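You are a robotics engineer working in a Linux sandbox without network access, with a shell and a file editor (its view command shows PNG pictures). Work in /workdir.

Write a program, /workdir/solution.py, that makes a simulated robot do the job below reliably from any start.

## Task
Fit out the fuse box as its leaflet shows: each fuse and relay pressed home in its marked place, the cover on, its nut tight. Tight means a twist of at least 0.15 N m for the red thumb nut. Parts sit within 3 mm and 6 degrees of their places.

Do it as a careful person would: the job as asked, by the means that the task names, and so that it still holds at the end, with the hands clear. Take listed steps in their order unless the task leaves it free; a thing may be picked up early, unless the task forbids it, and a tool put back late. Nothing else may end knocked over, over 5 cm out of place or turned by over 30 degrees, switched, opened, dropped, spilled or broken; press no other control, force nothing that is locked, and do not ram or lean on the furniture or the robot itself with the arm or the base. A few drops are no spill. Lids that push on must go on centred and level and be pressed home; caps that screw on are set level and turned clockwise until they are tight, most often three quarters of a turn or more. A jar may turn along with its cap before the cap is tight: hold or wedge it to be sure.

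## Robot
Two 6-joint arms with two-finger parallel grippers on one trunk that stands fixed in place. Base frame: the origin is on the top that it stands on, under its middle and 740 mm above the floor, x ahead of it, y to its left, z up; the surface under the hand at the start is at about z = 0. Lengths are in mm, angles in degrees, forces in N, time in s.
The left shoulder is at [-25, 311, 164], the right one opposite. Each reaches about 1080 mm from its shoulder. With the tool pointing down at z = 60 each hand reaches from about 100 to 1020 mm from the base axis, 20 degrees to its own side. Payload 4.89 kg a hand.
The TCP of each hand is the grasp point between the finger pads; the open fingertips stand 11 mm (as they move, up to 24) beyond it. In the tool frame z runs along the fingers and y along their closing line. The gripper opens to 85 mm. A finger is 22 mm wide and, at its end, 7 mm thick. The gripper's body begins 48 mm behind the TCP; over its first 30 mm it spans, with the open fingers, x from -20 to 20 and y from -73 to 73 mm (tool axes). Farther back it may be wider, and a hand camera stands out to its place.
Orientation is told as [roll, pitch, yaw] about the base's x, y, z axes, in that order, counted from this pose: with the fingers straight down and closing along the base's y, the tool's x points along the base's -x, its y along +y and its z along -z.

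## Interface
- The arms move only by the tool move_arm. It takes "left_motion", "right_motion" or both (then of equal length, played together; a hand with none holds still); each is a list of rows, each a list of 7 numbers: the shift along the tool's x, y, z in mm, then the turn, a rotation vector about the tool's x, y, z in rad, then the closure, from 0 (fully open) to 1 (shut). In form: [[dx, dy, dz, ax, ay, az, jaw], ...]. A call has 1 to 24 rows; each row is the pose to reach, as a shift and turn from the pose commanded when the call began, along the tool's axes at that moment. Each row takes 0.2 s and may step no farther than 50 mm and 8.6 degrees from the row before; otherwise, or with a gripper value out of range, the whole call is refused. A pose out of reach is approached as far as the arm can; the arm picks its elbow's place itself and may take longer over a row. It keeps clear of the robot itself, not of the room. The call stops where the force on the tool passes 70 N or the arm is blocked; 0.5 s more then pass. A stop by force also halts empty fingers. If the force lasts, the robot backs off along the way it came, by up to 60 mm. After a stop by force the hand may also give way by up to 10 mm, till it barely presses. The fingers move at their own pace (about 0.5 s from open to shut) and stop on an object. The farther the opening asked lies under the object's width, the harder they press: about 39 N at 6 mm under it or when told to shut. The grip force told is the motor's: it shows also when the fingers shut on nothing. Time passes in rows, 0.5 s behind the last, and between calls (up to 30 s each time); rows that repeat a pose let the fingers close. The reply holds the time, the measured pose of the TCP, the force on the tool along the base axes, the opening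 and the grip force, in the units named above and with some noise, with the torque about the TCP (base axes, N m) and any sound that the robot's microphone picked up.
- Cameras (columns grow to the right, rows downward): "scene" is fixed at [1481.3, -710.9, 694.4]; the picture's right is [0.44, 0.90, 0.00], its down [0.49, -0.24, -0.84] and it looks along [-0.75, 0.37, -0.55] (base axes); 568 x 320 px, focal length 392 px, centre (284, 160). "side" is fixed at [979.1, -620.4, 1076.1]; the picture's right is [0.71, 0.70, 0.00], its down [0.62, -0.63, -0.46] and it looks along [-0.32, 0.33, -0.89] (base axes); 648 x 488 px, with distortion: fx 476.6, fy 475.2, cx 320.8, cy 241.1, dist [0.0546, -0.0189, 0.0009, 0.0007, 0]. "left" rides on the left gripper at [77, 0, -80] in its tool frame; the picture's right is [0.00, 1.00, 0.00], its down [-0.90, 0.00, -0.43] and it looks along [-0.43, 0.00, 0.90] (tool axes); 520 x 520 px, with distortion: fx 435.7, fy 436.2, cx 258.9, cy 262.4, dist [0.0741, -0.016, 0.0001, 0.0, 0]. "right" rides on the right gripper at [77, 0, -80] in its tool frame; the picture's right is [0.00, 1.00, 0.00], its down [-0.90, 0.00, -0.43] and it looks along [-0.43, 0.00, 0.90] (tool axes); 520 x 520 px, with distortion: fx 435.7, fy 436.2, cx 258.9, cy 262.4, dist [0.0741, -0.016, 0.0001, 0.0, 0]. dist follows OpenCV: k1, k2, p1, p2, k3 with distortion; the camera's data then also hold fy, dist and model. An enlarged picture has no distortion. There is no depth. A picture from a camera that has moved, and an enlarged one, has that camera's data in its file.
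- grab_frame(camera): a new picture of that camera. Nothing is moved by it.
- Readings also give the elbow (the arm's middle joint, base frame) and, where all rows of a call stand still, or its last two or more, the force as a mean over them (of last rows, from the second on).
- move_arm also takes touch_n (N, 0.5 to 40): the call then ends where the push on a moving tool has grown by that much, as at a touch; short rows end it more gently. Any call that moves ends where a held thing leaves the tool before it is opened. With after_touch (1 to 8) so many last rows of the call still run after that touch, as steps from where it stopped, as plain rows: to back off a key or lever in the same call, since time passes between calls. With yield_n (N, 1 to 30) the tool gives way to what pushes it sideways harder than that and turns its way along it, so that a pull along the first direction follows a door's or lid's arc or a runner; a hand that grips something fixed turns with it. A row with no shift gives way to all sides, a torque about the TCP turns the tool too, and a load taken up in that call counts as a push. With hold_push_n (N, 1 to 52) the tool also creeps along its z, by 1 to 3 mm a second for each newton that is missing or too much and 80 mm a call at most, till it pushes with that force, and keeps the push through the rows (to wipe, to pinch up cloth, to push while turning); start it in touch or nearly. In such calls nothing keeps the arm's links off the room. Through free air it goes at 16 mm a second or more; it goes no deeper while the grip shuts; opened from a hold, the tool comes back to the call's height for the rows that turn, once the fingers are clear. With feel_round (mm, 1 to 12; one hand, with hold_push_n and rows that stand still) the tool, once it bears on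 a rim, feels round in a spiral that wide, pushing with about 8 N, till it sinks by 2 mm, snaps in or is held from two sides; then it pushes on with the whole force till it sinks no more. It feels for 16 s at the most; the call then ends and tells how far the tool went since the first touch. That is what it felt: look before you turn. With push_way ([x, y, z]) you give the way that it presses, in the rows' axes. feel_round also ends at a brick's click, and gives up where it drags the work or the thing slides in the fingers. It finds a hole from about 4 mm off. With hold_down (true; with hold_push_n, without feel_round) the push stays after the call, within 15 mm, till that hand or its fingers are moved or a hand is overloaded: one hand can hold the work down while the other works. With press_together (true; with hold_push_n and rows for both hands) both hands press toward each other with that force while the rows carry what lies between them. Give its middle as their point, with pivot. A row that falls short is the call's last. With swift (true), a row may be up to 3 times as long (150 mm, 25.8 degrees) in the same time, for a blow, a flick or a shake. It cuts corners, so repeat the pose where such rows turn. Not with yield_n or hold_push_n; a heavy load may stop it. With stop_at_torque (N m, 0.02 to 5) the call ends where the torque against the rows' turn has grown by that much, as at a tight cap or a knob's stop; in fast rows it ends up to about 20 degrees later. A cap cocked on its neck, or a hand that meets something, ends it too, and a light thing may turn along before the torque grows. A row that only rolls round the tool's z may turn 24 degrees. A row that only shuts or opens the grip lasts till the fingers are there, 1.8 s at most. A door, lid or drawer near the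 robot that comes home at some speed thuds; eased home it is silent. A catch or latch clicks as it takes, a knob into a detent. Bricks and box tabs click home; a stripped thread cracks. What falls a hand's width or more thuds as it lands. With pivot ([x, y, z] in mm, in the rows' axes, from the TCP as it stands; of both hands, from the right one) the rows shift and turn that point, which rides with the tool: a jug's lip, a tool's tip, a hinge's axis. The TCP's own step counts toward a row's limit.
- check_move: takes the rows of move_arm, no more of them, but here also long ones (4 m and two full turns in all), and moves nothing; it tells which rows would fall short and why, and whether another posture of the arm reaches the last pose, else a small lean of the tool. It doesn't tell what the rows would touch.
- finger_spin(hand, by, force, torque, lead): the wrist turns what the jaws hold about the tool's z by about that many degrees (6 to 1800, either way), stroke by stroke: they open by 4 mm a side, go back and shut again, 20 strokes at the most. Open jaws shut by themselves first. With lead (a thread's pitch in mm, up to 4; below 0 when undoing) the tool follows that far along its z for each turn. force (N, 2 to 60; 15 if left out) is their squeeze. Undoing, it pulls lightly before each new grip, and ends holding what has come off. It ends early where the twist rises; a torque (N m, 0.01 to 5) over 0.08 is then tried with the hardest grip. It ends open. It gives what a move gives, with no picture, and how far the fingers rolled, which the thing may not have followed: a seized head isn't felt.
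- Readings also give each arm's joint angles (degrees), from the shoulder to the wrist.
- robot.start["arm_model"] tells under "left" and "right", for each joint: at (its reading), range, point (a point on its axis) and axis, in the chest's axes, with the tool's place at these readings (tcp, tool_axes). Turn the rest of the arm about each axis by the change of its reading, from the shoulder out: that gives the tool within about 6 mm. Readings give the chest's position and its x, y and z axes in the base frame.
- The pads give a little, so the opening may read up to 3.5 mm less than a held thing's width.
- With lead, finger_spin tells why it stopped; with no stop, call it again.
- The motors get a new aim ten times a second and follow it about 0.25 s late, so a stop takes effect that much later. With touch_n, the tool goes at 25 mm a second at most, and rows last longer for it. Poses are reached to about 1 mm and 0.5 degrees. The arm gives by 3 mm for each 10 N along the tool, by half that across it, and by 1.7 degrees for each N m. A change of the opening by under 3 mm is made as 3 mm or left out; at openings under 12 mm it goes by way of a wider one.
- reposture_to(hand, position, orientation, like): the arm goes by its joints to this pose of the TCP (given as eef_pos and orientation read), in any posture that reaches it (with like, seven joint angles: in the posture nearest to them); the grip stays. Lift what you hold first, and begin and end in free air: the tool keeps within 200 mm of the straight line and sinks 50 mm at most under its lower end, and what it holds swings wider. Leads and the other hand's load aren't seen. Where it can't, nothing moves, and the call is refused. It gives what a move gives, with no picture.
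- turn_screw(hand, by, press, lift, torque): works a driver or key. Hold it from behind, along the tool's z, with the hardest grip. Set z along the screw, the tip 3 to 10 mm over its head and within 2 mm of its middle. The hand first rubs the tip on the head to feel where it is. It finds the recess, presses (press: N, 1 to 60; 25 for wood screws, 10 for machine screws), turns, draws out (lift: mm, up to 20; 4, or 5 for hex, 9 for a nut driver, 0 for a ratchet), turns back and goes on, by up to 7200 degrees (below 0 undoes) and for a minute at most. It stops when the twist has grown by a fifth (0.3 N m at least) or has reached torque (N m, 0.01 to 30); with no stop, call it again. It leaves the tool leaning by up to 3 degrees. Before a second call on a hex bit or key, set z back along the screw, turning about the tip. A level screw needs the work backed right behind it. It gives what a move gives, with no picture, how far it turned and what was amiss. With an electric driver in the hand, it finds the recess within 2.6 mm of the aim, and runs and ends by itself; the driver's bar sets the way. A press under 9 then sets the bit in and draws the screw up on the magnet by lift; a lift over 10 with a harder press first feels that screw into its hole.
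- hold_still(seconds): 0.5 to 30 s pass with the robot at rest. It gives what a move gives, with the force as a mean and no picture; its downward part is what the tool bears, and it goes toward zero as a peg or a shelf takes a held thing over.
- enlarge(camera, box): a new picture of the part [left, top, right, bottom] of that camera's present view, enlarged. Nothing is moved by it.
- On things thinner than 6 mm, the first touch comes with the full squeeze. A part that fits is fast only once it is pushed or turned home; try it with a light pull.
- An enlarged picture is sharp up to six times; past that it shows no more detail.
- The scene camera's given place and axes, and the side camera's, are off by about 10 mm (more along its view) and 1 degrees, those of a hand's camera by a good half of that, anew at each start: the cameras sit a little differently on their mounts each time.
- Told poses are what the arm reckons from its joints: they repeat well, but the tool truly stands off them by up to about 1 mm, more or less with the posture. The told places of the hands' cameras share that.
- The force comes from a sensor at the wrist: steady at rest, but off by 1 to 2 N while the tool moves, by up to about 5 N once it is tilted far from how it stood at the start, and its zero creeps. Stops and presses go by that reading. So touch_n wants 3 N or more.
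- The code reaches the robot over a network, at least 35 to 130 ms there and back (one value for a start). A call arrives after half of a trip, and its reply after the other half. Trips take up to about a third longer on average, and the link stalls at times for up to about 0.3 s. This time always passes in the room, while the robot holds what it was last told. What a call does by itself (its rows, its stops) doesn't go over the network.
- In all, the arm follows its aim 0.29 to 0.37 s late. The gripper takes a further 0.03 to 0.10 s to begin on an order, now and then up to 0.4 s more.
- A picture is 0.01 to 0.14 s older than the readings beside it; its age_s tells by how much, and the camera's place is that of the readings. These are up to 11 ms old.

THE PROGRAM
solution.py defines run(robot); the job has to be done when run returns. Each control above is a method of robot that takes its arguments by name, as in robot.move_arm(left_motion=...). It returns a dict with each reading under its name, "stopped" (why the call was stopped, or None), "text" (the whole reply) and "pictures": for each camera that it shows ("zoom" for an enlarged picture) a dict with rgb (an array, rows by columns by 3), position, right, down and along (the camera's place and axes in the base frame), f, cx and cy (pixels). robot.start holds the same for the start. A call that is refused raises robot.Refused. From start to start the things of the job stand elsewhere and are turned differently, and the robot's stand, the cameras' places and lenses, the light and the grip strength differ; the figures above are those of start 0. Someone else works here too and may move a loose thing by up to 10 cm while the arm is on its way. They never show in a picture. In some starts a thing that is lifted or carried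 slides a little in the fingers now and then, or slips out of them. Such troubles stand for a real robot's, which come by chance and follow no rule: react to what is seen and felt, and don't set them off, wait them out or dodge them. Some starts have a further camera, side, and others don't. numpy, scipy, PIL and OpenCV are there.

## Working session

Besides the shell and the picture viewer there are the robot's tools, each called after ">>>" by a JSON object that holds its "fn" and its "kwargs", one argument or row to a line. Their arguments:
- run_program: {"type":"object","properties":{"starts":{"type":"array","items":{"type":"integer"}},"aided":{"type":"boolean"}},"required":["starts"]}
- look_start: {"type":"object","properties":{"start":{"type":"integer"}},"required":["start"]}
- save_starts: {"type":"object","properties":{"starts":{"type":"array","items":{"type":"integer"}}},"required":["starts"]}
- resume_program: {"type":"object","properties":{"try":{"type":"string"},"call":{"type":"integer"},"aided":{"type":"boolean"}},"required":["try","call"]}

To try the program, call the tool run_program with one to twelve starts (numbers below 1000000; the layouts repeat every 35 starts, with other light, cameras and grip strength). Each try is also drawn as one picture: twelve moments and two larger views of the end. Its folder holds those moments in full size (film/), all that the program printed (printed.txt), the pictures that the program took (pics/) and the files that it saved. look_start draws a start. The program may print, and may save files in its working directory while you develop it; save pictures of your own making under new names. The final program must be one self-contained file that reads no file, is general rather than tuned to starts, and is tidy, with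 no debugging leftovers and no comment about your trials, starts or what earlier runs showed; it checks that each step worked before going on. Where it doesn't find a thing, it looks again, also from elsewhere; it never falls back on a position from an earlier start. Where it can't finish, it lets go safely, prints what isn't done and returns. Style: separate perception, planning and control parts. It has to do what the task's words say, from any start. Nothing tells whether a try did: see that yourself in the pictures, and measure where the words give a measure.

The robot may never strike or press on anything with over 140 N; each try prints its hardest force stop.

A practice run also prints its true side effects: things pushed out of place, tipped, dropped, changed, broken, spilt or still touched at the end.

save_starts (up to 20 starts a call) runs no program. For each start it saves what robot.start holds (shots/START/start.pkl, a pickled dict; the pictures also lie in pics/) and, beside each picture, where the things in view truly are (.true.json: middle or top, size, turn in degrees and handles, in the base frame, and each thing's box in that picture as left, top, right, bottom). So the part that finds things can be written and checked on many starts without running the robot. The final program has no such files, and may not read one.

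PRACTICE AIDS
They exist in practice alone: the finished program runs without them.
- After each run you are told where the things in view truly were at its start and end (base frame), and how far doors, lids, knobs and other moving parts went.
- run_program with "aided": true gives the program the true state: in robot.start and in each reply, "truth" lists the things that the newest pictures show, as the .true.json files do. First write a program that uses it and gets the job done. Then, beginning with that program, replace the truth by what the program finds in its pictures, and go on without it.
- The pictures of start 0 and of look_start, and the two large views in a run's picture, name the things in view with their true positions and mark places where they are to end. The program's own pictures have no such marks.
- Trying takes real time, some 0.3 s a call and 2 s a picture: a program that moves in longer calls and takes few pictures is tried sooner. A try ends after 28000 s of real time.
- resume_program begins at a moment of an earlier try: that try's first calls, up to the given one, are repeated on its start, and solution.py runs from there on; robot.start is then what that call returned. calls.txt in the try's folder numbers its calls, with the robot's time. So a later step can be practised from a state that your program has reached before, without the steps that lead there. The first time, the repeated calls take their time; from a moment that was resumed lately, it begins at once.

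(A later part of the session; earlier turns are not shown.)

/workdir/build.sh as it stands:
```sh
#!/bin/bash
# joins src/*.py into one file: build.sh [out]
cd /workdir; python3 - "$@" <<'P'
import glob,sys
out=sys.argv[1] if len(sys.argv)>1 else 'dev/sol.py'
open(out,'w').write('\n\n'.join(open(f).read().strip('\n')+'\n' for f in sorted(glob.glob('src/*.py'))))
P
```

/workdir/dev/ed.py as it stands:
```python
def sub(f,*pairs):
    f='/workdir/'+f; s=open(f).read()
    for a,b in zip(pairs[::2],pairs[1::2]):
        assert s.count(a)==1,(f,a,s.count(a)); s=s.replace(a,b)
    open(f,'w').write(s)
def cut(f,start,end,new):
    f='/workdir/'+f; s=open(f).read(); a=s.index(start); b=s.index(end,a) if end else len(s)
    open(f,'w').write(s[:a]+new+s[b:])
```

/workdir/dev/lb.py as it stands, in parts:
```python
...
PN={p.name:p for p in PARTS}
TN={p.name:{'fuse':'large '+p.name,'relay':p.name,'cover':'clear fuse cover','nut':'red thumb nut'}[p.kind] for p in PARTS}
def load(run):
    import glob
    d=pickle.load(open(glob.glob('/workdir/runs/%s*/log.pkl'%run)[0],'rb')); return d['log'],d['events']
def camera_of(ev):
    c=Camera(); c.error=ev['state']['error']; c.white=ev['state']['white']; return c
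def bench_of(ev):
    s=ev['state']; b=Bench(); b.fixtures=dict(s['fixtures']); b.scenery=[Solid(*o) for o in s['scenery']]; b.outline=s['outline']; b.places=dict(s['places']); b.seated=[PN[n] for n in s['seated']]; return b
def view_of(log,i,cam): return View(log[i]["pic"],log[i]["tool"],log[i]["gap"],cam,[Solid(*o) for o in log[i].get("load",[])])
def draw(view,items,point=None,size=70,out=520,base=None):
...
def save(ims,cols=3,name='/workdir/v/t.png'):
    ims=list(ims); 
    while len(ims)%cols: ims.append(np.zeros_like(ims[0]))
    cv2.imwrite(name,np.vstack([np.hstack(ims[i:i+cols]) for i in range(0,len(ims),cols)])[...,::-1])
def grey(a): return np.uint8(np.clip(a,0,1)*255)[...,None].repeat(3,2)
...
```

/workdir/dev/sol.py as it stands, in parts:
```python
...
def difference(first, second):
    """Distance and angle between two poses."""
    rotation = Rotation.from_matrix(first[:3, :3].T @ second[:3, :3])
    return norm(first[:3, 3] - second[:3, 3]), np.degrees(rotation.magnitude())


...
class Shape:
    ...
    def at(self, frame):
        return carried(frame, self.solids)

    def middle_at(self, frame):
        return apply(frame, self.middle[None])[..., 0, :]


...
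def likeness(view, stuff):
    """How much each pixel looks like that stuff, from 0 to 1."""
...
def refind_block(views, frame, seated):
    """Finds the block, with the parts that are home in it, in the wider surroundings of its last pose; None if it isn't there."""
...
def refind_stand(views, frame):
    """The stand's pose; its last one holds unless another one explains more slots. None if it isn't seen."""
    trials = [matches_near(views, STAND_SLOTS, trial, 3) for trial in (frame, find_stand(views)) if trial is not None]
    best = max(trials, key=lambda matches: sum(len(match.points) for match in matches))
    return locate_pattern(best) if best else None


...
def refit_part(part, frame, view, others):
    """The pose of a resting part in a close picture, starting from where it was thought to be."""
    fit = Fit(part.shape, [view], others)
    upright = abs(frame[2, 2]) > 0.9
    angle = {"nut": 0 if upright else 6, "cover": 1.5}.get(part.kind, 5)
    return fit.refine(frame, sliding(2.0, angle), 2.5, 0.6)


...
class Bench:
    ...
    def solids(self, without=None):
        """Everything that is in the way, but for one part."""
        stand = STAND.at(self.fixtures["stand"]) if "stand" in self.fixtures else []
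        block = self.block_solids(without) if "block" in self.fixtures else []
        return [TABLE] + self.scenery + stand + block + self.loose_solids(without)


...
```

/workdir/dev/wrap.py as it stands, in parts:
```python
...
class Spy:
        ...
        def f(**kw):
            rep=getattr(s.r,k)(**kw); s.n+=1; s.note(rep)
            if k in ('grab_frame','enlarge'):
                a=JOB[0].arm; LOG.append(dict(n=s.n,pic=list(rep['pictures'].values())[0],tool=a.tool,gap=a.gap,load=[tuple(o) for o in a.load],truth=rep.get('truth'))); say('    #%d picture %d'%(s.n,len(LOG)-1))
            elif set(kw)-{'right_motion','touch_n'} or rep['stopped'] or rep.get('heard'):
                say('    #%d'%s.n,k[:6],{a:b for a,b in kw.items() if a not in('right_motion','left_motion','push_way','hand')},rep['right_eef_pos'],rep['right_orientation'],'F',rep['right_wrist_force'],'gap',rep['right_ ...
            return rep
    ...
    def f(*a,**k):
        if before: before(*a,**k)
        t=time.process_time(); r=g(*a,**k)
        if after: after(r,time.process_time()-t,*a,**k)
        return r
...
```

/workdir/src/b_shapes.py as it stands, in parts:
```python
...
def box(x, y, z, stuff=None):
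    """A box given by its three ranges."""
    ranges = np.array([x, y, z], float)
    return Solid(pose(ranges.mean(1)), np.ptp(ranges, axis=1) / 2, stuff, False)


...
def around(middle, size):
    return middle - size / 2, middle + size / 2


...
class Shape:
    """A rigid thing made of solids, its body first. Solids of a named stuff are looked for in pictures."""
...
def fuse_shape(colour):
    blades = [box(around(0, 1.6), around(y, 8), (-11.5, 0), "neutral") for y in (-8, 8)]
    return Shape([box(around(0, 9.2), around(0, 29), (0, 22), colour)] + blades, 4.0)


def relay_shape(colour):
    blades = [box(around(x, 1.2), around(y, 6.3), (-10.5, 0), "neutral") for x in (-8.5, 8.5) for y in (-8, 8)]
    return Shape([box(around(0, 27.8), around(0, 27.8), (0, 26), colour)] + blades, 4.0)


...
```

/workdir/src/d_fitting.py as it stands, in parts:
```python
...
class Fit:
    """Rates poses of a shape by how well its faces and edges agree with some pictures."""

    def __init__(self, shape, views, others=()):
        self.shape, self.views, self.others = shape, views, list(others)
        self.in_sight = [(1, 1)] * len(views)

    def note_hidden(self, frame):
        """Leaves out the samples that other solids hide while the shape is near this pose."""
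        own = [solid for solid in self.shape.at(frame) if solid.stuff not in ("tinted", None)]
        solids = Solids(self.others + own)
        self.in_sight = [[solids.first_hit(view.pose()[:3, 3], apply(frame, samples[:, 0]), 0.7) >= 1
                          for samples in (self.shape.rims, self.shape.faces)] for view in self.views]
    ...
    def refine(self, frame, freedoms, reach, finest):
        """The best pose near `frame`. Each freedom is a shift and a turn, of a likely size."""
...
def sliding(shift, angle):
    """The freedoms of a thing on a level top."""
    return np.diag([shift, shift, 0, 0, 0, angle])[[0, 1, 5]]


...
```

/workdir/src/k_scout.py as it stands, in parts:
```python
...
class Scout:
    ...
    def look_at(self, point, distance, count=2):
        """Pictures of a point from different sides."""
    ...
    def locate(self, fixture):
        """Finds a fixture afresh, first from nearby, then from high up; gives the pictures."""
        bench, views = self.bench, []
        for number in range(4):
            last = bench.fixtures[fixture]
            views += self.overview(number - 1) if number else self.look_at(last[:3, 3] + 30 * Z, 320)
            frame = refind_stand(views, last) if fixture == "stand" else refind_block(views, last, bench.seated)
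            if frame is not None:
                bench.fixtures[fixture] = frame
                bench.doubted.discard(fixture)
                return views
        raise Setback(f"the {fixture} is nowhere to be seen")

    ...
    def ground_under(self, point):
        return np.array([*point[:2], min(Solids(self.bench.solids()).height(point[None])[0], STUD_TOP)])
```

```bash
cd /workdir && cat runs/021_start2/trace.txt | cut -c1-230 | head -60; echo ...; tail -90 runs/021_start2/trace.txt | cut -c1-230
```

```text
    #1 move_a {} [462.9, -410.7, 323.7] [-0.1, 0.0, 0.0] F [-0.2, 0.5, -0.5] gap 85.3 
    #4 picture 0
    #6 picture 1
    #8 picture 2
    #10 picture 3
    #12 picture 4
    #14 picture 5
    #16 picture 6
    #18 picture 7
    #20 picture 8
  found blue fuse 1.53 [ 732.6 -452.     4.7] err [-0.6 -1.3  0.5] yaw 0.9 tilt 88.5/88
  found red fuse 1.47 [ 565.2 -418.4    4.7] err [-1.  -1.3  0.5] yaw 0.1 tilt 88.5/88
  found green fuse 1.42 [ 540.7 -366.5    4.7] err [-0.6 -1.7  0.5] yaw -0.1 tilt 88.5/88
  found white fuse 1.39 [ 503.6 -292.     4.7] err [-1.2 -2.   0.5] yaw 0.1 tilt 88.5/88
  found thumb nut 1.38 [ 870.7 -456.2    8.5] err [-0.3 -2.2 -0.5] yaw 32.3 tilt 0.0/0
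  found orange fuse 1.34 [ 811.2 -340.6    4.7] err [-0.7 -0.7  0.5] yaw -0.2 tilt 88.5/88
  found cover 1.33 [1075.7 -278.7   61. ] err [-1.3 -1.7 -0.5] yaw -0.0 tilt 0.0/0
  found yellow fuse 1.21 [ 746.7 -349.6    4.7] err [-1.9 -1.8  0.5] yaw 0.2 tilt 88.5/88
  found black relay 1.18 [ 804.4 -406.9   14. ] err [-0.1 -1.1  0. ] yaw -1.3 tilt 90.0/90
  found grey relay 1.17 [ 881.1 -389.3   14. ] err [ 0.1 -2.2  0. ] yaw 0.6 tilt 90.0/90
  find e0 18s missing []
survey 21s cam [ 3.8  4.6 -0.1  0.2 -0.5 -0.6] block [ 854.9 -228. ] -3.82 ([856.0, -226.0], -4.0) stand [ 646.6 -316.4] -0.10 ([648.0, -315.0], 0.0) scenery [(array([881., -26.]), 0, array([210.,  96.])), (array([520.,  32.]), -9
== yellow fuse
 grasp e2 ('lean 23', array([21.9,  0. , 20.3]), 29.0) 0.4s
    #23 picture 9
  refit e3 0.91 moved 0.6/0.2 err [-1.8 -2.4  0.5] yaw -0.0 tilt 88.5/88
 goal e4 (1, array([ 26.5, -20. ,  18. ])) 0.1s
    #30 picture 10
  slots due 3 seen (3, 2.5)
  check e5 True stand [ 646.6 -316.4] -0.10 ([648.0, -315.0], 0.0)
    #36 move_a {'touch_n': 4.0} [673.1, -359.0, 37.3] [0.4, 65.9, -89.7] F [1.9, -1.0, 2.4] gap 29.1 the force
  touch at -1.1 [ 0.  -0.3]
 grasp e6 ('lean 0', array([ 0. ,  0. , 29.9]), 9.2) 0.7s
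    #41 picture 11
  refit e7 0.88 moved 1.5/0.1 err [ 0.5 -0.1 -0. ] yaw -0.2 tilt 0.0/0
 goal e8 (0, array([-67.5, -24. ,  34. ])) 0.2s
    #48 picture 12
  slots due 8 seen (11, 1.1)
  check e9 True block [ 854.5 -226.9] -3.75 ([856.0, -226.0], -4.0)
    #52 move_a {'touch_n': 4.0} [786.4, -246.5, 74.9] [-0.1, -0.1, 86.2] F [0.2, 0.5, 0.6] gap 9.1 the force
  touch at +10.8 [0.9 0.1]
    #53 move_a {'hold_push_n': 26, 'feel_round': 4} [787.0, -246.2, 63.8] [0.4, 0.1, 86.2] F [-0.7, -0.2, 2.4] gap 9.1 it sank and bears again, or is held from [0.7, 0.1, -9.3] snap
  plugged True [ 1.5  0.4 -0.3]
  => True 2s [787.0, -246.0, 39.0]
== green fuse
 grasp e10 ('lean 23', array([21.9,  0. , 20.3]), 29.0) 0.4s
    #57 picture 13
  refit e11 1.39 moved 1.1/0.2 err [-0.5 -0.6  0.5] yaw -0.3 tilt 88.5/88
 goal e12 (1, array([ 26.5, -20. ,  18. ])) 0.1s
    #64 picture 14
  slots due 3 seen (3, 2.3)
  check e13 True stand [ 646.6 -316.4] -0.10 ([648.0, -315.0], 0.0)
    #69 move_a {'touch_n': 4.0} [673.2, -358.4, 38.6] [-0.2, 65.9, -90.2] F [2.1, -1.1, 2.9] gap 28.9 the force
  touch at +0.2 [ 0.1 -0.2]
 grasp e14 ('lean 0', array([ 0. ,  0. , 29.9]), 9.2) 0.7s
    #74 picture 15
  refit e15 1.02 moved 1.3/0.1 err [ 1.5 -0.6 -0. ] yaw 0.0 tilt 0.0/0
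 goal e16 (0, array([-40.5, -24. ,  34. ])) 0.2s
    #83 picture 16
  slots due 11 seen (12, 0.3)
...
  touch at +10.8 [ 0.8 -0.5]
    #308 move_a {'hold_push_n': 26, 'feel_round': 4} [896.7, -210.4, 67.7] [-0.1, 1.3, -93.8] F [-0.1, 0.4, 1.6] gap 28.1 it sank and bears again, or is held from [0.2, -1.8, -8.7] snap
  plugged True [ 0.8 -2.3  2.2]
  => True 2s [897.0, -206.0, 42.0]
    #312 picture 44
    #314 picture 45
  locate e69 18s 2 block [ 854.9 -228.9] -3.36 ([855.0, -226.0], -4.0)
  home yellow fuse True 1.05
  home green fuse True 0.91
  home orange fuse True 1.17
  home red fuse True 1.04
  home blue fuse True 0.93
  home white fuse True 0.81
  home black relay False 0.06
  home grey relay True 1.00
== black relay
    #319 move_a {'touch_n': 4.0} [816.7, -204.3, 83.5] [0.4, -0.2, -149.8] F [1.7, -0.2, 0.2] gap 0.0 the force
  touch at +0.3 [0.4 0.3]
    #320 move_a {'hold_push_n': 35} [816.8, -204.3, 83.3] [0.6, -0.1, -149.8] F [-9.4, -2.0, 34.3] gap 0.0 
  press_home [0.5 0.3 0.1]
  => True 0s [817.0, -202.0, 42.0]
== cover
 grasp e70 ('lean 38', array([-4.5,  7.7, 81. ]), 36.0) 0.2s
    #324 picture 46
  refit e71 1.59 moved 1.7/0.2 err [-1.7 -3.4 -0.5] yaw 0.2 tilt 0.0/0
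 goal e72 (0, array([ 0.,  0., 15.])) 0.1s
  check e73 True block [ 854.9 -228.9] -3.36 ([855.0, -226.0], -4.0)
    #338 move_a {'touch_n': 4.0} [859.6, -236.4, 120.6] [0.1, 37.4, -63.4] F [3.3, -1.1, -1.6] gap 35.9 the force
  touch at +24.2 [ 0.9 -0. ]
      SLID #339 [-19.4  -0.5  46.1] -> [-19.2   0.4  42.5] at [861.0, -237.0, 93.0] t 675.5
    #339 move_a {'hold_push_n': 12, 'feel_round': 4} [861.0, -237.0, 93.0] [-0.3, 39.3, -64.9] F [-0.9, -5.4, 4.6] gap 35.9  [1.3, -0.4, -2.8]
    #340 move_a {'hold_push_n': 20} [861.0, -236.9, 93.0] [-0.3, 39.2, -64.7] F [-2.7, -4.7, 16.8] gap 35.9 
  close_cover [ 2.3 -0.3 -3.5]
  => True 1s [856.0, -226.0, 48.0]
== thumb nut
Traceback (most recent call last):
  File "solution.py", line 2128, in run
    try: JOB[0].run()
         ~~~~~~~~~~^^
  File "solution.py", line 2023, in run
    self.assemble()
    ~~~~~~~~~~~~~^^
  File "solution.py", line 2037, in assemble
    self.fit([THUMB_NUT, THUMB_NUT])
    ~~~~~~~~^^^^^^^^^^^^^^^^^^^^^^^^
  File "solution.py", line 2044, in fit
    errand.run()
    ~~~~~~~~~~^^
  File "solution.py", line 2096, in f
    t=time.process_time(); r=g(*a,**k)
                             ~^^^^^^^^
  File "solution.py", line 1821, in run
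    if not self.attempt(self.step) or self.part in self.bench.seated:
           ~~~~~~~~~~~~^^^^^^^^^^^
  File "solution.py", line 1830, in attempt
    return action() is not False
           ~~~~~~^^
  File "solution.py", line 1855, in step
    self.scout.locate(min(bench.doubted))
    ~~~~~~~~~~~~~~~~~^^^^^^^^^^^^^^^^^^^^
  File "solution.py", line 2096, in f
    t=time.process_time(); r=g(*a,**k)
                             ~^^^^^^^^
  File "solution.py", line 1710, in locate
    frame = refind_stand(views, last) if fixture == "stand" else refind_block(views, last, bench.seated)
                                                                 ~~~~~~~~~~~~^^^^^^^^^^^^^^^^^^^^^^^^^^^
  File "solution.py", line 706, in refind_block
    trials += [whole.refine(trial, sliding(5, 4), 6.0, 1.5).frame for trial in frames[np.argsort(-whole.rate(frames, 7.0))[:3]]]
                                                                                                  ~~~~~~~~~~^^^^^^^^^^^^^
  File "solution.py", line 625, in rate
    return self.ratings(frames, reach).mean(0)
           ~~~~~~~~~~~~^^^^^^^^^^^^^^^
  File "solution.py", line 622, in ratings
    return np.array([fit.rate(frames @ seat, reach) for fit, seat in self.members])
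                     ~~~~~~~~^^^^^^^^^^^^^^^^^^^^^^
  File "solution.py", line 547, in rate
    return piecewise(lambda piece: self.rate(piece, reach), frames, 400)
  File "solution.py", line 90, in piecewise
    return np.concatenate([function(items[at:at + size]) for at in range(0, max(len(items), 1), size)])
                           ~~~~~~~~^^^^^^^^^^^^^^^^^^^^^
  File "solution.py", line 547, in <lambda>
    return piecewise(lambda piece: self.rate(piece, reach), frames, 400)
                                   ~~~~~~~~~^^^^^^^^^^^^^^
  File "solution.py", line 549, in rate
    body, second, rough, outside, edges = sums[0::2] / (sums[1::2] + 3)
                                          ~~~~^^^^^^
TypeError: 'int' object is not subscriptable

calls 343 pictures 47 cpu 57
SUM ['slide', 'review-black relay']
```

View /workdir/runs/021_start2/film.png

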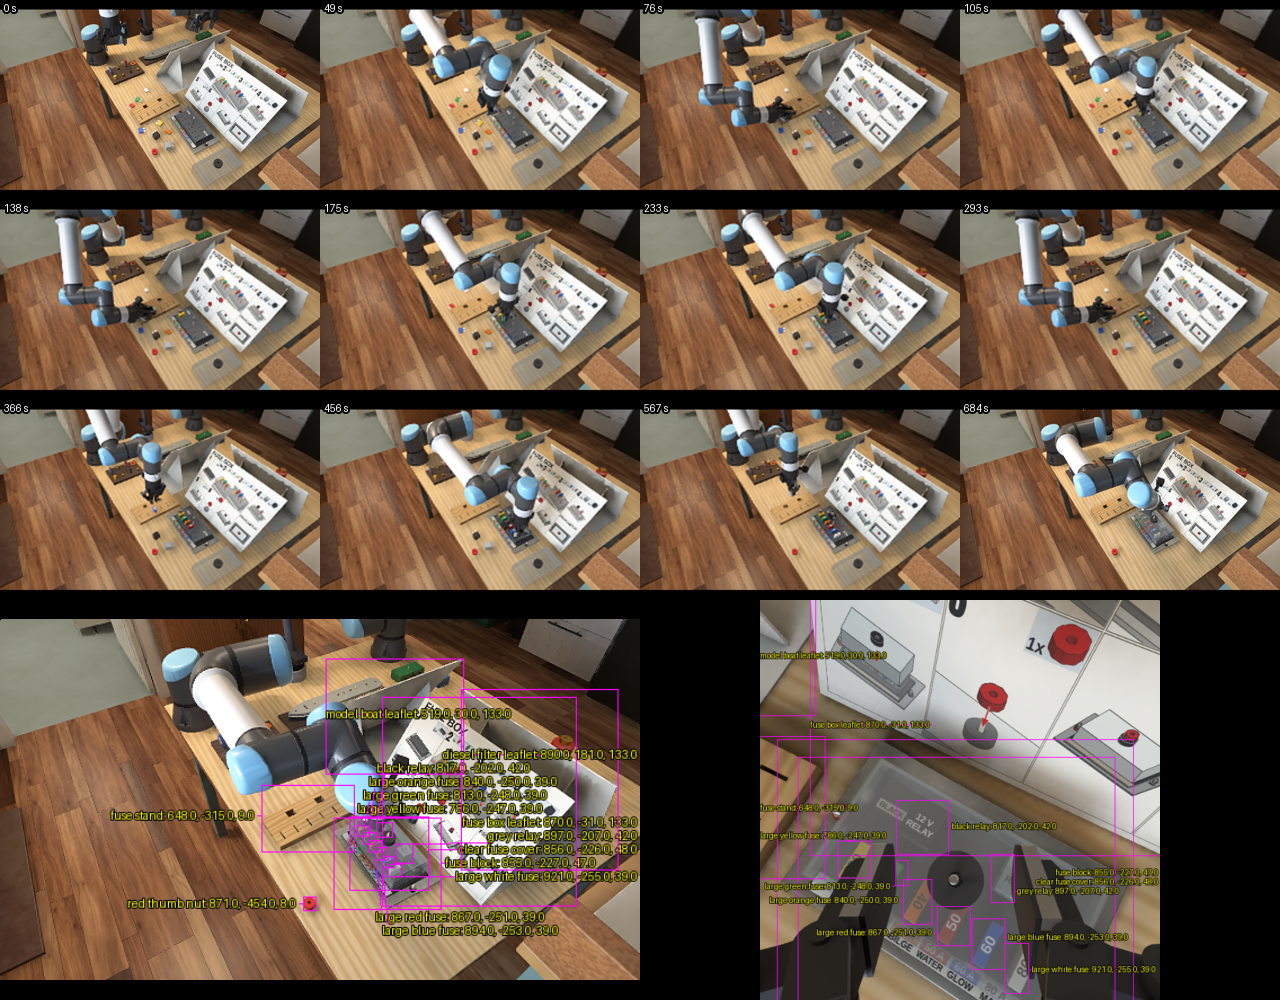

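```bash
cd /workdir && for r in runs/021_*; do echo $r; ls -l --time-style=full-iso $r/pics | sed -n '2p;$p' | cut -c30-120; ls -l --time-style=full-iso $r | cut -c30-120; done; for s in 3 4; do grep -v '^    #[0-9]* picture' runs/021_start$s/trace.txt | grep -E 'found|find|SETBACK|TRUTH|SLID|home|slide|locate|==|=>|follow' | cut -c1-200; done
```

```text
runs/021_start2
67 1970-01-01 00:00:00.000000000 +0000 000_left.json
79 1970-01-01 00:00:00.000000000 +0000 366_right.png

7132 1970-01-01 00:00:00.000000000 +0000 calls.txt
4096 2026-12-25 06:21:21.376904946 +0000 film
2139 1970-01-01 00:00:00.000000000 +0000 film.png
3998 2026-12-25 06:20:20.252902024 +0000 log.pkl
4096 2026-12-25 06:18:20.449235575 +0000 pics
 628 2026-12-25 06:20:20.236902023 +0000 printed.txt
9026 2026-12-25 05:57:06.946595751 +0000 solution.py
5720 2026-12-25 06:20:20.236902023 +0000 trace.txt
runs/021_start3
64 1970-01-01 00:00:00.000000000 +0000 000_left.json
38 1970-01-01 00:00:00.000000000 +0000 378_right.png

7401 1970-01-01 00:00:00.000000000 +0000 calls.txt
4096 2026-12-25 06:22:49.380909153 +0000 film
0995 1970-01-01 00:00:00.000000000 +0000 film.png
6081 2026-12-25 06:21:51.344906379 +0000 log.pkl
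4096 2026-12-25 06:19:42.126797054 +0000 pics
 651 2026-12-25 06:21:51.328906378 +0000 printed.txt
9026 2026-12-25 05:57:08.380146437 +0000 solution.py
6405 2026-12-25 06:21:51.328906378 +0000 trace.txt
runs/021_start4
67 1970-01-01 00:00:00.000000000 +0000 000_left.json
80 1970-01-01 00:00:00.000000000 +0000 422_right.png

8251 1970-01-01 00:00:00.000000000 +0000 calls.txt
4096 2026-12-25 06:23:51.832912139 +0000 film
1492 1970-01-01 00:00:00.000000000 +0000 film.png
8590 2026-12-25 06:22:53.116909332 +0000 log.pkl
4096 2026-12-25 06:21:07.619101887 +0000 pics
 620 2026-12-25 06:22:53.104909331 +0000 printed.txt
9026 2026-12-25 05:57:07.092548698 +0000 solution.py
6610 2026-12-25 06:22:53.104909331 +0000 trace.txt
  found blue fuse 1.57 [ 774.4 -348.4    4.7] err [ 2.  -0.7  0.5] yaw 0.8 tilt 88.5/88
  found green fuse 1.52 [ 710.2 -157.9    4.7] err [ 2.2 -0.9  0.5] yaw 0.3 tilt 88.5/88
  found thumb nut 1.38 [ 969.4 -359.5    8.5] err [ 2.4 -0.5 -0.5] yaw -0.0 tilt 0.0/0
  found red fuse 1.37 [ 899.7 -388.2    4.7] err [ 2.6 -0.1  0.5] yaw -0.2 tilt 88.5/88
  found yellow fuse 1.35 [ 690.4 -458.5    4.7] err [ 3.4 -1.7  0.5] yaw 0.3 tilt 88.5/88
  found white fuse 1.35 [ 831.2 -374.3    4.7] err [ 1.9 -1.   0.5] yaw 0.9 tilt 88.5/88
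  found grey relay 1.27 [ 774.2 -421.8   14. ] err [ 1.9 -0.4  0. ] yaw -0.4 tilt 90.0/90
  found orange fuse 1.23 [ 573.1 -470.9    4.7] err [ 2.1 -0.8  0.5] yaw -0.8 tilt 88.5/88
  found cover 1.05 [1087.4 -258.3   61. ] err [ 2.4 -1.3 -0.5] yaw -0.7 tilt 0.0/0
  found black relay 0.99 [ 552.8 -388.4   14. ] err [ 2.9 -1.1  0. ] yaw -0.4 tilt 90.0/90
  find e0 17s missing []
== yellow fuse
 slide [ 12.7 -12.7   0. ] 0.3s
      TRUTH #28 large yellow fuse [694.0, -456.0, 4.0] 8.0 -> [706.0, -469.0, 4.0] 7.0 88 tcp [702.1, -470.4, 33.2] t 66.0
  found yellow fuse 1.43 [ 701.3 -470.8    4.7] err [ 1.3 -1.1  0.5] yaw -0.9 tilt 88.5/88
  find e4 0s missing []
      SLID #67 [ 2.2  0.1 25.1] -> [ 1.3  0.1 28. ] at [793.1, -260.5, 84.0] t 137.5
  => True 3s [793.0, -259.0, 39.0]
== green fuse
  => True 2s [820.0, -259.0, 39.0]
== orange fuse
  !! SETBACK it isn't where it was
  found orange fuse 0.80 [ 678.1 -335.3   29. ] err [2.1 0.7 0. ] yaw 0.5 tilt 0.0/0
  find e27 1s missing []
  => True 3s [847.0, -259.0, 39.0]
== red fuse
  !! SETBACK it isn't where it was
  found red fuse 1.49 [ 899.4 -387.7    4.7] err [2.3 0.4 0.5] yaw -0.1 tilt 88.5/88
  find e34 1s missing []
  => True 3s [874.0, -259.0, 39.0]
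== blue fuse
  => True 2s [901.0, -259.0, 39.0]
== white fuse
  => True 2s [928.0, -259.0, 39.0]
== black relay
      TRUTH #264 black relay [547.0, -392.0, 14.0] -121.0 -> [549.0, -394.0, 14.0] 69.0 90 tcp [555.6, -383.4, 32.2] t 527.1
  => True 2s [820.0, -213.0, 42.0]
== grey relay
  => True 2s [900.0, -213.0, 42.0]
  locate e75 20s 2 block [ 861.8 -235.7] -0.03 ([860.0, -235.0], 0.0)
  home yellow fuse True 1.24
  home green fuse True 0.97
  home orange fuse True 1.03
  home red fuse True 0.99
  home blue fuse True 0.99
  home white fuse True 0.87
  home black relay True 0.41
  home grey relay True 1.16
== cover
      SLID #342 [-26.3   0.7  39.1] -> [-26.9  -0.2  41.8] at [859.6, -245.2, 191.6] t 705.6
  => True 1s [861.0, -235.0, 48.0]
== thumb nut
    self.scout.locate(min(bench.doubted))
  File "solution.py", line 1710, in locate
    frame = refind_stand(views, last) if fixture == "stand" else refind_block(views, last, bench.seated)
  File "solution.py", line 706, in refind_block
SUM ['slide', "ora:isn't where was", "red:isn't where was"]
  found blue fuse 1.63 [ 771.5 -341.     4.7] err [2.2 0.4 0.5] yaw 0.0 tilt 88.5/88
  found red fuse 1.50 [ 741.7 -414.5    4.7] err [ 1.7 -0.7  0.5] yaw 0.6 tilt 88.5/88
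  found green fuse 1.45 [ 796.  -470.5    4.7] err [ 3.  -1.5  0.5] yaw 0.4 tilt 88.5/88
  found cover 1.44 [1090.5 -285.9   61. ] err [ 3.5  0.1 -0.5] yaw 0.6 tilt 0.0/0
  found thumb nut 1.41 [ 919.5 -429.     8.5] err [ 3.5 -1.  -0.5] yaw -80.2 tilt 0.0/0
  found orange fuse 1.36 [ 564.3 -471.7    4.7] err [ 3.2 -1.   0.5] yaw 0.3 tilt 88.5/88
  found white fuse 1.33 [ 976.  -429.9    4.7] err [ 3.8 -0.9  0.5] yaw -0.5 tilt 88.5/88
  found yellow fuse 1.24 [ 892.2 -371.3    4.7] err [ 3.5 -0.9  0.5] yaw -0.8 tilt 88.5/88
  found grey relay 1.15 [ 844.1 -450.5   14. ] err [ 3.2 -1.   0. ] yaw -0.4 tilt 90.0/90
  found black relay 1.04 [ 547.8 -359.9   14. ] err [ 1.7 -0.3  0. ] yaw -0.7 tilt 90.0/90
  find e0 18s missing []
== yellow fuse
  => True 3s [793.0, -259.0, 39.0]
== green fuse
  => True 2s [820.0, -259.0, 39.0]
== orange fuse
      TRUTH #126 large orange fuse [563.0, -465.0, 4.0] 72.0 -> [566.0, -466.0, 4.0] 72.0 88 tcp [561.4, -480.1, 26.3] t 239.7
  => True 2s [847.0, -259.0, 39.0]
== red fuse
  => True 2s [874.0, -259.0, 39.0]
== blue fuse
  => True 2s [901.0, -259.0, 39.0]
== white fuse
      TRUTH #244 large white fuse [624.0, -308.0, 23.0] 65.0 -> [624.0, -308.0, 22.0] 90.0 88 tcp [625.2, -312.8, 45.9] t 461.9
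  => True 2s [928.0, -259.0, 39.0]
== black relay
  => True 2s [820.0, -213.0, 42.0]
== grey relay
      TRUTH #331 grey relay [841.0, -444.0, 14.0] 90.0 -> [844.0, -444.0, 14.0] 167.0 90 tcp [844.9, -454.8, 32.1] t 622.1
  => True 2s [900.0, -213.0, 42.0]
  locate e74 19s 2 block [ 862.1 -235.4] 0.10 ([860.0, -235.0], 0.0)
  home yellow fuse True 0.80
  home green fuse True 0.86
  home orange fuse True 1.14
  home red fuse True 0.97
  home blue fuse True 0.96
  home white fuse True 0.81
  home black relay False 0.17
  home grey relay True 0.97
== black relay
  press_home [0.4 0.2 1.6]
  => True 0s [820.0, -213.0, 42.0]
== cover
  => True 1s [861.0, -235.0, 48.0]
== thumb nut
    self.scout.locate(min(bench.doubted))
  File "solution.py", line 1710, in locate
    frame = refind_stand(views, last) if fixture == "stand" else refind_block(views, last, bench.seated)
  File "solution.py", line 706, in refind_block
```

```bash
cd /workdir && cat > /tmp/e1.py <<'P'
exec(open('/workdir/dev/ed.py').read())
sub('src/b_shapes.py',
'''    return Shape([box(around(0, 9.2), around(0, 29), (0, 22), colour)] + blades, 4.0)''',
'''    number = box(around(0, 9.2), around(0, 13), (22, 22.4))
    return Shape([box(around(0, 9.2), around(0, 29), (0, 22), colour), number] + blades, 4.0)''',
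'''    return Shape([box(around(0, 27.8), around(0, 27.8), (0, 26), colour)] + blades, 4.0)''',
'''    lettering = box(around(0, 25), around(0, 18), (26, 26.4))
    return Shape([box(around(0, 27.8), around(0, 27.8), (0, 26), colour), lettering] + blades, 4.0)''')
sub('src/d_fitting.py',
'''        body, second, rough, outside, edges = sums[0::2] / (sums[1::2] + 3)
''','''        body, second, rough, outside, edges = (sums[0::2] + 3 * self.UNSEEN) / (sums[1::2] + 3)
''',
'''    """Rates poses of a shape by how well its faces and edges agree with some pictures."""

''','''    """Rates poses of a shape by how well its faces and edges agree with some pictures."""
    UNSEEN = np.array([[0], [0.6], [0], [0], [0]])      # what each term of the rating counts where nothing of it shows

''')
sub('src/k_scout.py',
'''self.look_at(last[:3, 3] + 30 * Z, 320)
            frame = refind_stand(views, last) if fixture == "stand" else refind_block(views, last, bench.seated)
''','''self.look_at(self.ground_under(last[:3, 3]), 280)
            if not views:
                continue
            frame = refind_stand(views, last) if fixture == "stand" else refind_block(views, last, bench.seated)
''')
P
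python3 /tmp/e1.py
cat > dev/r4.py <<'P'
exec(open('/workdir/dev/lb.py').read())
# refit ratings & review ratings with the current code
for run in sys.argv[1:]:
    log,E=load(run); out=[]
    for i,e in enumerate(E):
        if e['kind']=='refit':
            p=PN[e['part']]; cam=camera_of(e); B=bench_of(e); v=view_of(log,e['pic'],cam)
            s=refit_part(p,e['frame'],v,B.solids(p)[1:])
            out.append('%s%s e%d %.2f>%.2f(%.1f)'%(p.name[:3],'^' if abs(e['frame'][2,2])>.9 else '',i,e['rating'],s.rating,difference(s.frame@p.shape.body.frame,e['result']@p.shape.body.frame)[0]))
        if e['kind']=='locate' and e['fixture']=='block':
            cam=camera_of(e); B=bench_of(e); V=[view_of(log,e['pic']-k,cam) for k in range(e['nviews'])]
            out.append('HOME '+' '.join('%.2f'%Fit(p.shape,V,B.solids(p)[1:]).refine(B.fixtures['block']@p.seat,sliding(.5,1),1.2,.8).rating for p in B.seated))
    print(run,' | '.join(out))
P
python3 dev/r4.py 021_start2 021_start3 021_start4 020_start0 020_start1
```

```text
021_start2 yel e3 0.91>0.98(0.0) | yel^ e7 0.88>1.08(0.1) | gre e11 1.39>1.47(0.0) | gre^ e15 1.02>1.27(0.1) | ora e19 1.16>1.21(0.0) | ora^ e23 0.80>1.00(0.0) | red e27 1.43>1.49(0.0) | red e30 1.39>1.47(0.0) | red^ e34 0.96>1.27(0.1) | blu e38 1.55>1.63(0.0) | blu^ e42 1.20>1.43(0.1) | whi e46 1.38>1.46(0.0) | whi^ e50 1.01>1.13(0.1) | bla e54 1.35>1.42(0.0) | bla^ e58 0.81>1.08(0.2) | gre e62 1.24>1.36(0.0) | gre^ e66 0.96>1.09(0.0) | HOME 1.18 1.20 1.38 1.35 1.20 0.96 0.45 1.18 | cov^ e71 1.59>1.59(0.0)
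021_start3 yel e3 1.19>1.25(0.0) | yel e6 1.29>1.38(0.1) | yel^ e10 0.86>1.01(0.1) | gre e14 1.53>1.59(0.0) | gre^ e18 0.99>1.18(0.0) | ora e22 1.31>1.38(0.0) | ora^ e26 0.73>0.98(0.0) | ora^ e29 0.72>0.98(0.2) | red e33 0.57>0.53(5.1) | red e36 0.44>0.52(0.1) | red^ e40 0.95>1.25(0.1) | blu e44 1.56>1.64(0.0) | blu^ e48 1.12>1.29(0.0) | whi e52 1.40>1.47(0.0) | whi^ e56 0.98>1.10(0.2) | bla e60 1.19>1.37(0.0) | bla^ e64 0.84>1.12(0.2) | gre e68 1.49>1.55(0.0) | gre^ e72 1.03>1.16(0.1) | HOME 1.43 1.27 1.14 1.27 1.26 1.04 0.80 1.32 | cov^ e77 1.27>1.28(0.0)
021_start4 yel e3 1.42>1.48(0.0) | yel e7 1.34>1.41(0.0) | yel^ e11 0.91>1.14(0.1) | gre e15 1.40>1.48(0.0) | gre^ e19 1.20>1.46(0.1) | ora e23 0.88>0.89(0.1) | ora^ e27 0.81>1.03(0.1) | red e31 1.44>1.52(0.0) | red^ e35 1.12>1.42(0.3) | blu e39 1.58>1.66(0.0) | blu^ e43 1.35>1.60(0.1) | whi e47 1.46>1.52(0.0) | whi e51 1.44>1.54(0.0) | whi^ e55 1.24>1.39(0.0) | bla e59 1.38>1.58(0.0) | bla^ e63 0.98>1.24(0.2) | gre e67 1.28>1.43(0.1) | gre^ e71 1.22>1.41(0.1) | HOME 1.04 1.15 1.36 1.31 1.24 0.98 0.56 1.15 | cov^ e76 1.93>1.93(0.0)
020_start0 yel e3 1.31>1.40(0.1) | yel^ e7 0.86>1.08(0.1) | gre e11 1.44>1.50(0.0) | gre e14 1.44>1.53(0.0) | gre^ e18 1.07>1.32(0.0) | ora e22 1.39>1.46(0.0) | ora^ e26 0.78>1.04(0.1) | red e30 1.41>1.49(0.1) | red^ e34 1.01>1.32(0.1) | blu e38 1.64>1.73(0.1) | blu^ e42 1.22>1.45(0.1) | whi e46 1.30>1.38(0.0) | whi^ e50 1.02>1.17(0.0) | bla^ e56 0.13>0.36(0.1) | bla e72 1.12>1.16(0.0) | bla e75 1.19>1.23(0.0) | bla e79 1.12>1.22(0.0) | bla^ e83 0.67>0.94(0.2) | gre e87 1.28>1.41(0.1) | gre^ e91 1.01>1.18(0.1)
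020_start1 yel e3 1.29>1.36(0.0) | yel e7 1.30>1.37(0.0) | yel e13 1.24>1.32(0.0) | yel e17 1.30>1.37(0.0) | yel^ e21 0.87>1.08(0.0) | gre e25 1.54>1.64(0.0) | gre^ e29 0.96>1.23(0.0) | ora e33 1.33>1.40(0.0) | ora^ e37 0.82>1.08(0.1) | red e41 1.44>1.53(0.0) | red^ e45 0.94>1.26(0.2) | blu e49 1.54>1.63(0.0) | blu^ e53 1.19>1.44(0.0) | whi e57 1.39>1.47(0.0) | whi^ e61 0.97>1.11(0.0) | whi e67 1.35>1.45(0.0) | whi^ e71 0.98>1.12(0.0) | bla e77 0.65>0.78(0.1) | bla e86 1.36>1.55(0.0) | bla^ e90 0.86>1.12(0.1) | bla e94 0.45>0.51(0.0) | bla^ e97 0.82>1.02(0.2) | HOME 1.28 1.04 1.03 1.24 1.26 1.01 | gre e104 1.24>1.41(0.0) | gre^ e108 1.11>1.32(0.1)
```

```bash
cd /workdir && cat > dev/r5.py <<'P'
exec(open('/workdir/dev/lb.py').read())
ims=[]
for a in sys.argv[1:]:
    run,i=a.split(':'); log,E=load(run); e=E[int(i)]
    p=PN[e['part']]; cam=camera_of(e); B=bench_of(e); v=view_of(log,e['pic'],cam)
    s=refit_part(p,e['frame'],v,B.solids(p)[1:]); c=p.shape.middle_at(s.frame); print(a,s.rating,c,e['truth'].get(TN[p.name],{}).get('centre'))
    ims+=[draw(v,[(p.shape.at(s.frame),(255,0,255))],c,110,300),draw(v,[],c,110,300,grey(likeness(v,p.shape.body.stuff)))]
save(ims,4)
P
python3 dev/r5.py 021_start3:33 021_start3:36 021_start4:23 020_start0:56 020_start1:77 020_start1:94
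```

```text
021_start3:33 0.5284386570557877 [ 898.91 -382.38    4.69] [898.0, -394.0, 4.0]
021_start3:36 0.5156634807407674 [ 898.92 -382.3     4.69] [898.0, -394.0, 4.0]
021_start4:23 0.8904862860608704 [ 563.78 -472.15    4.69] [563.0, -465.0, 4.0]
020_start0:56 0.3551849581421632 [287.87  48.64  24.  ] [564.0, -216.0, 14.0]
020_start1:77 0.7804652238962865 [ 618.63 -273.61   32.  ] [620.0, -270.0, 26.0]
020_start1:94 0.5117761570237981 [ 668.03 -286.58   39.09] [667.0, -287.0, 37.0]
```

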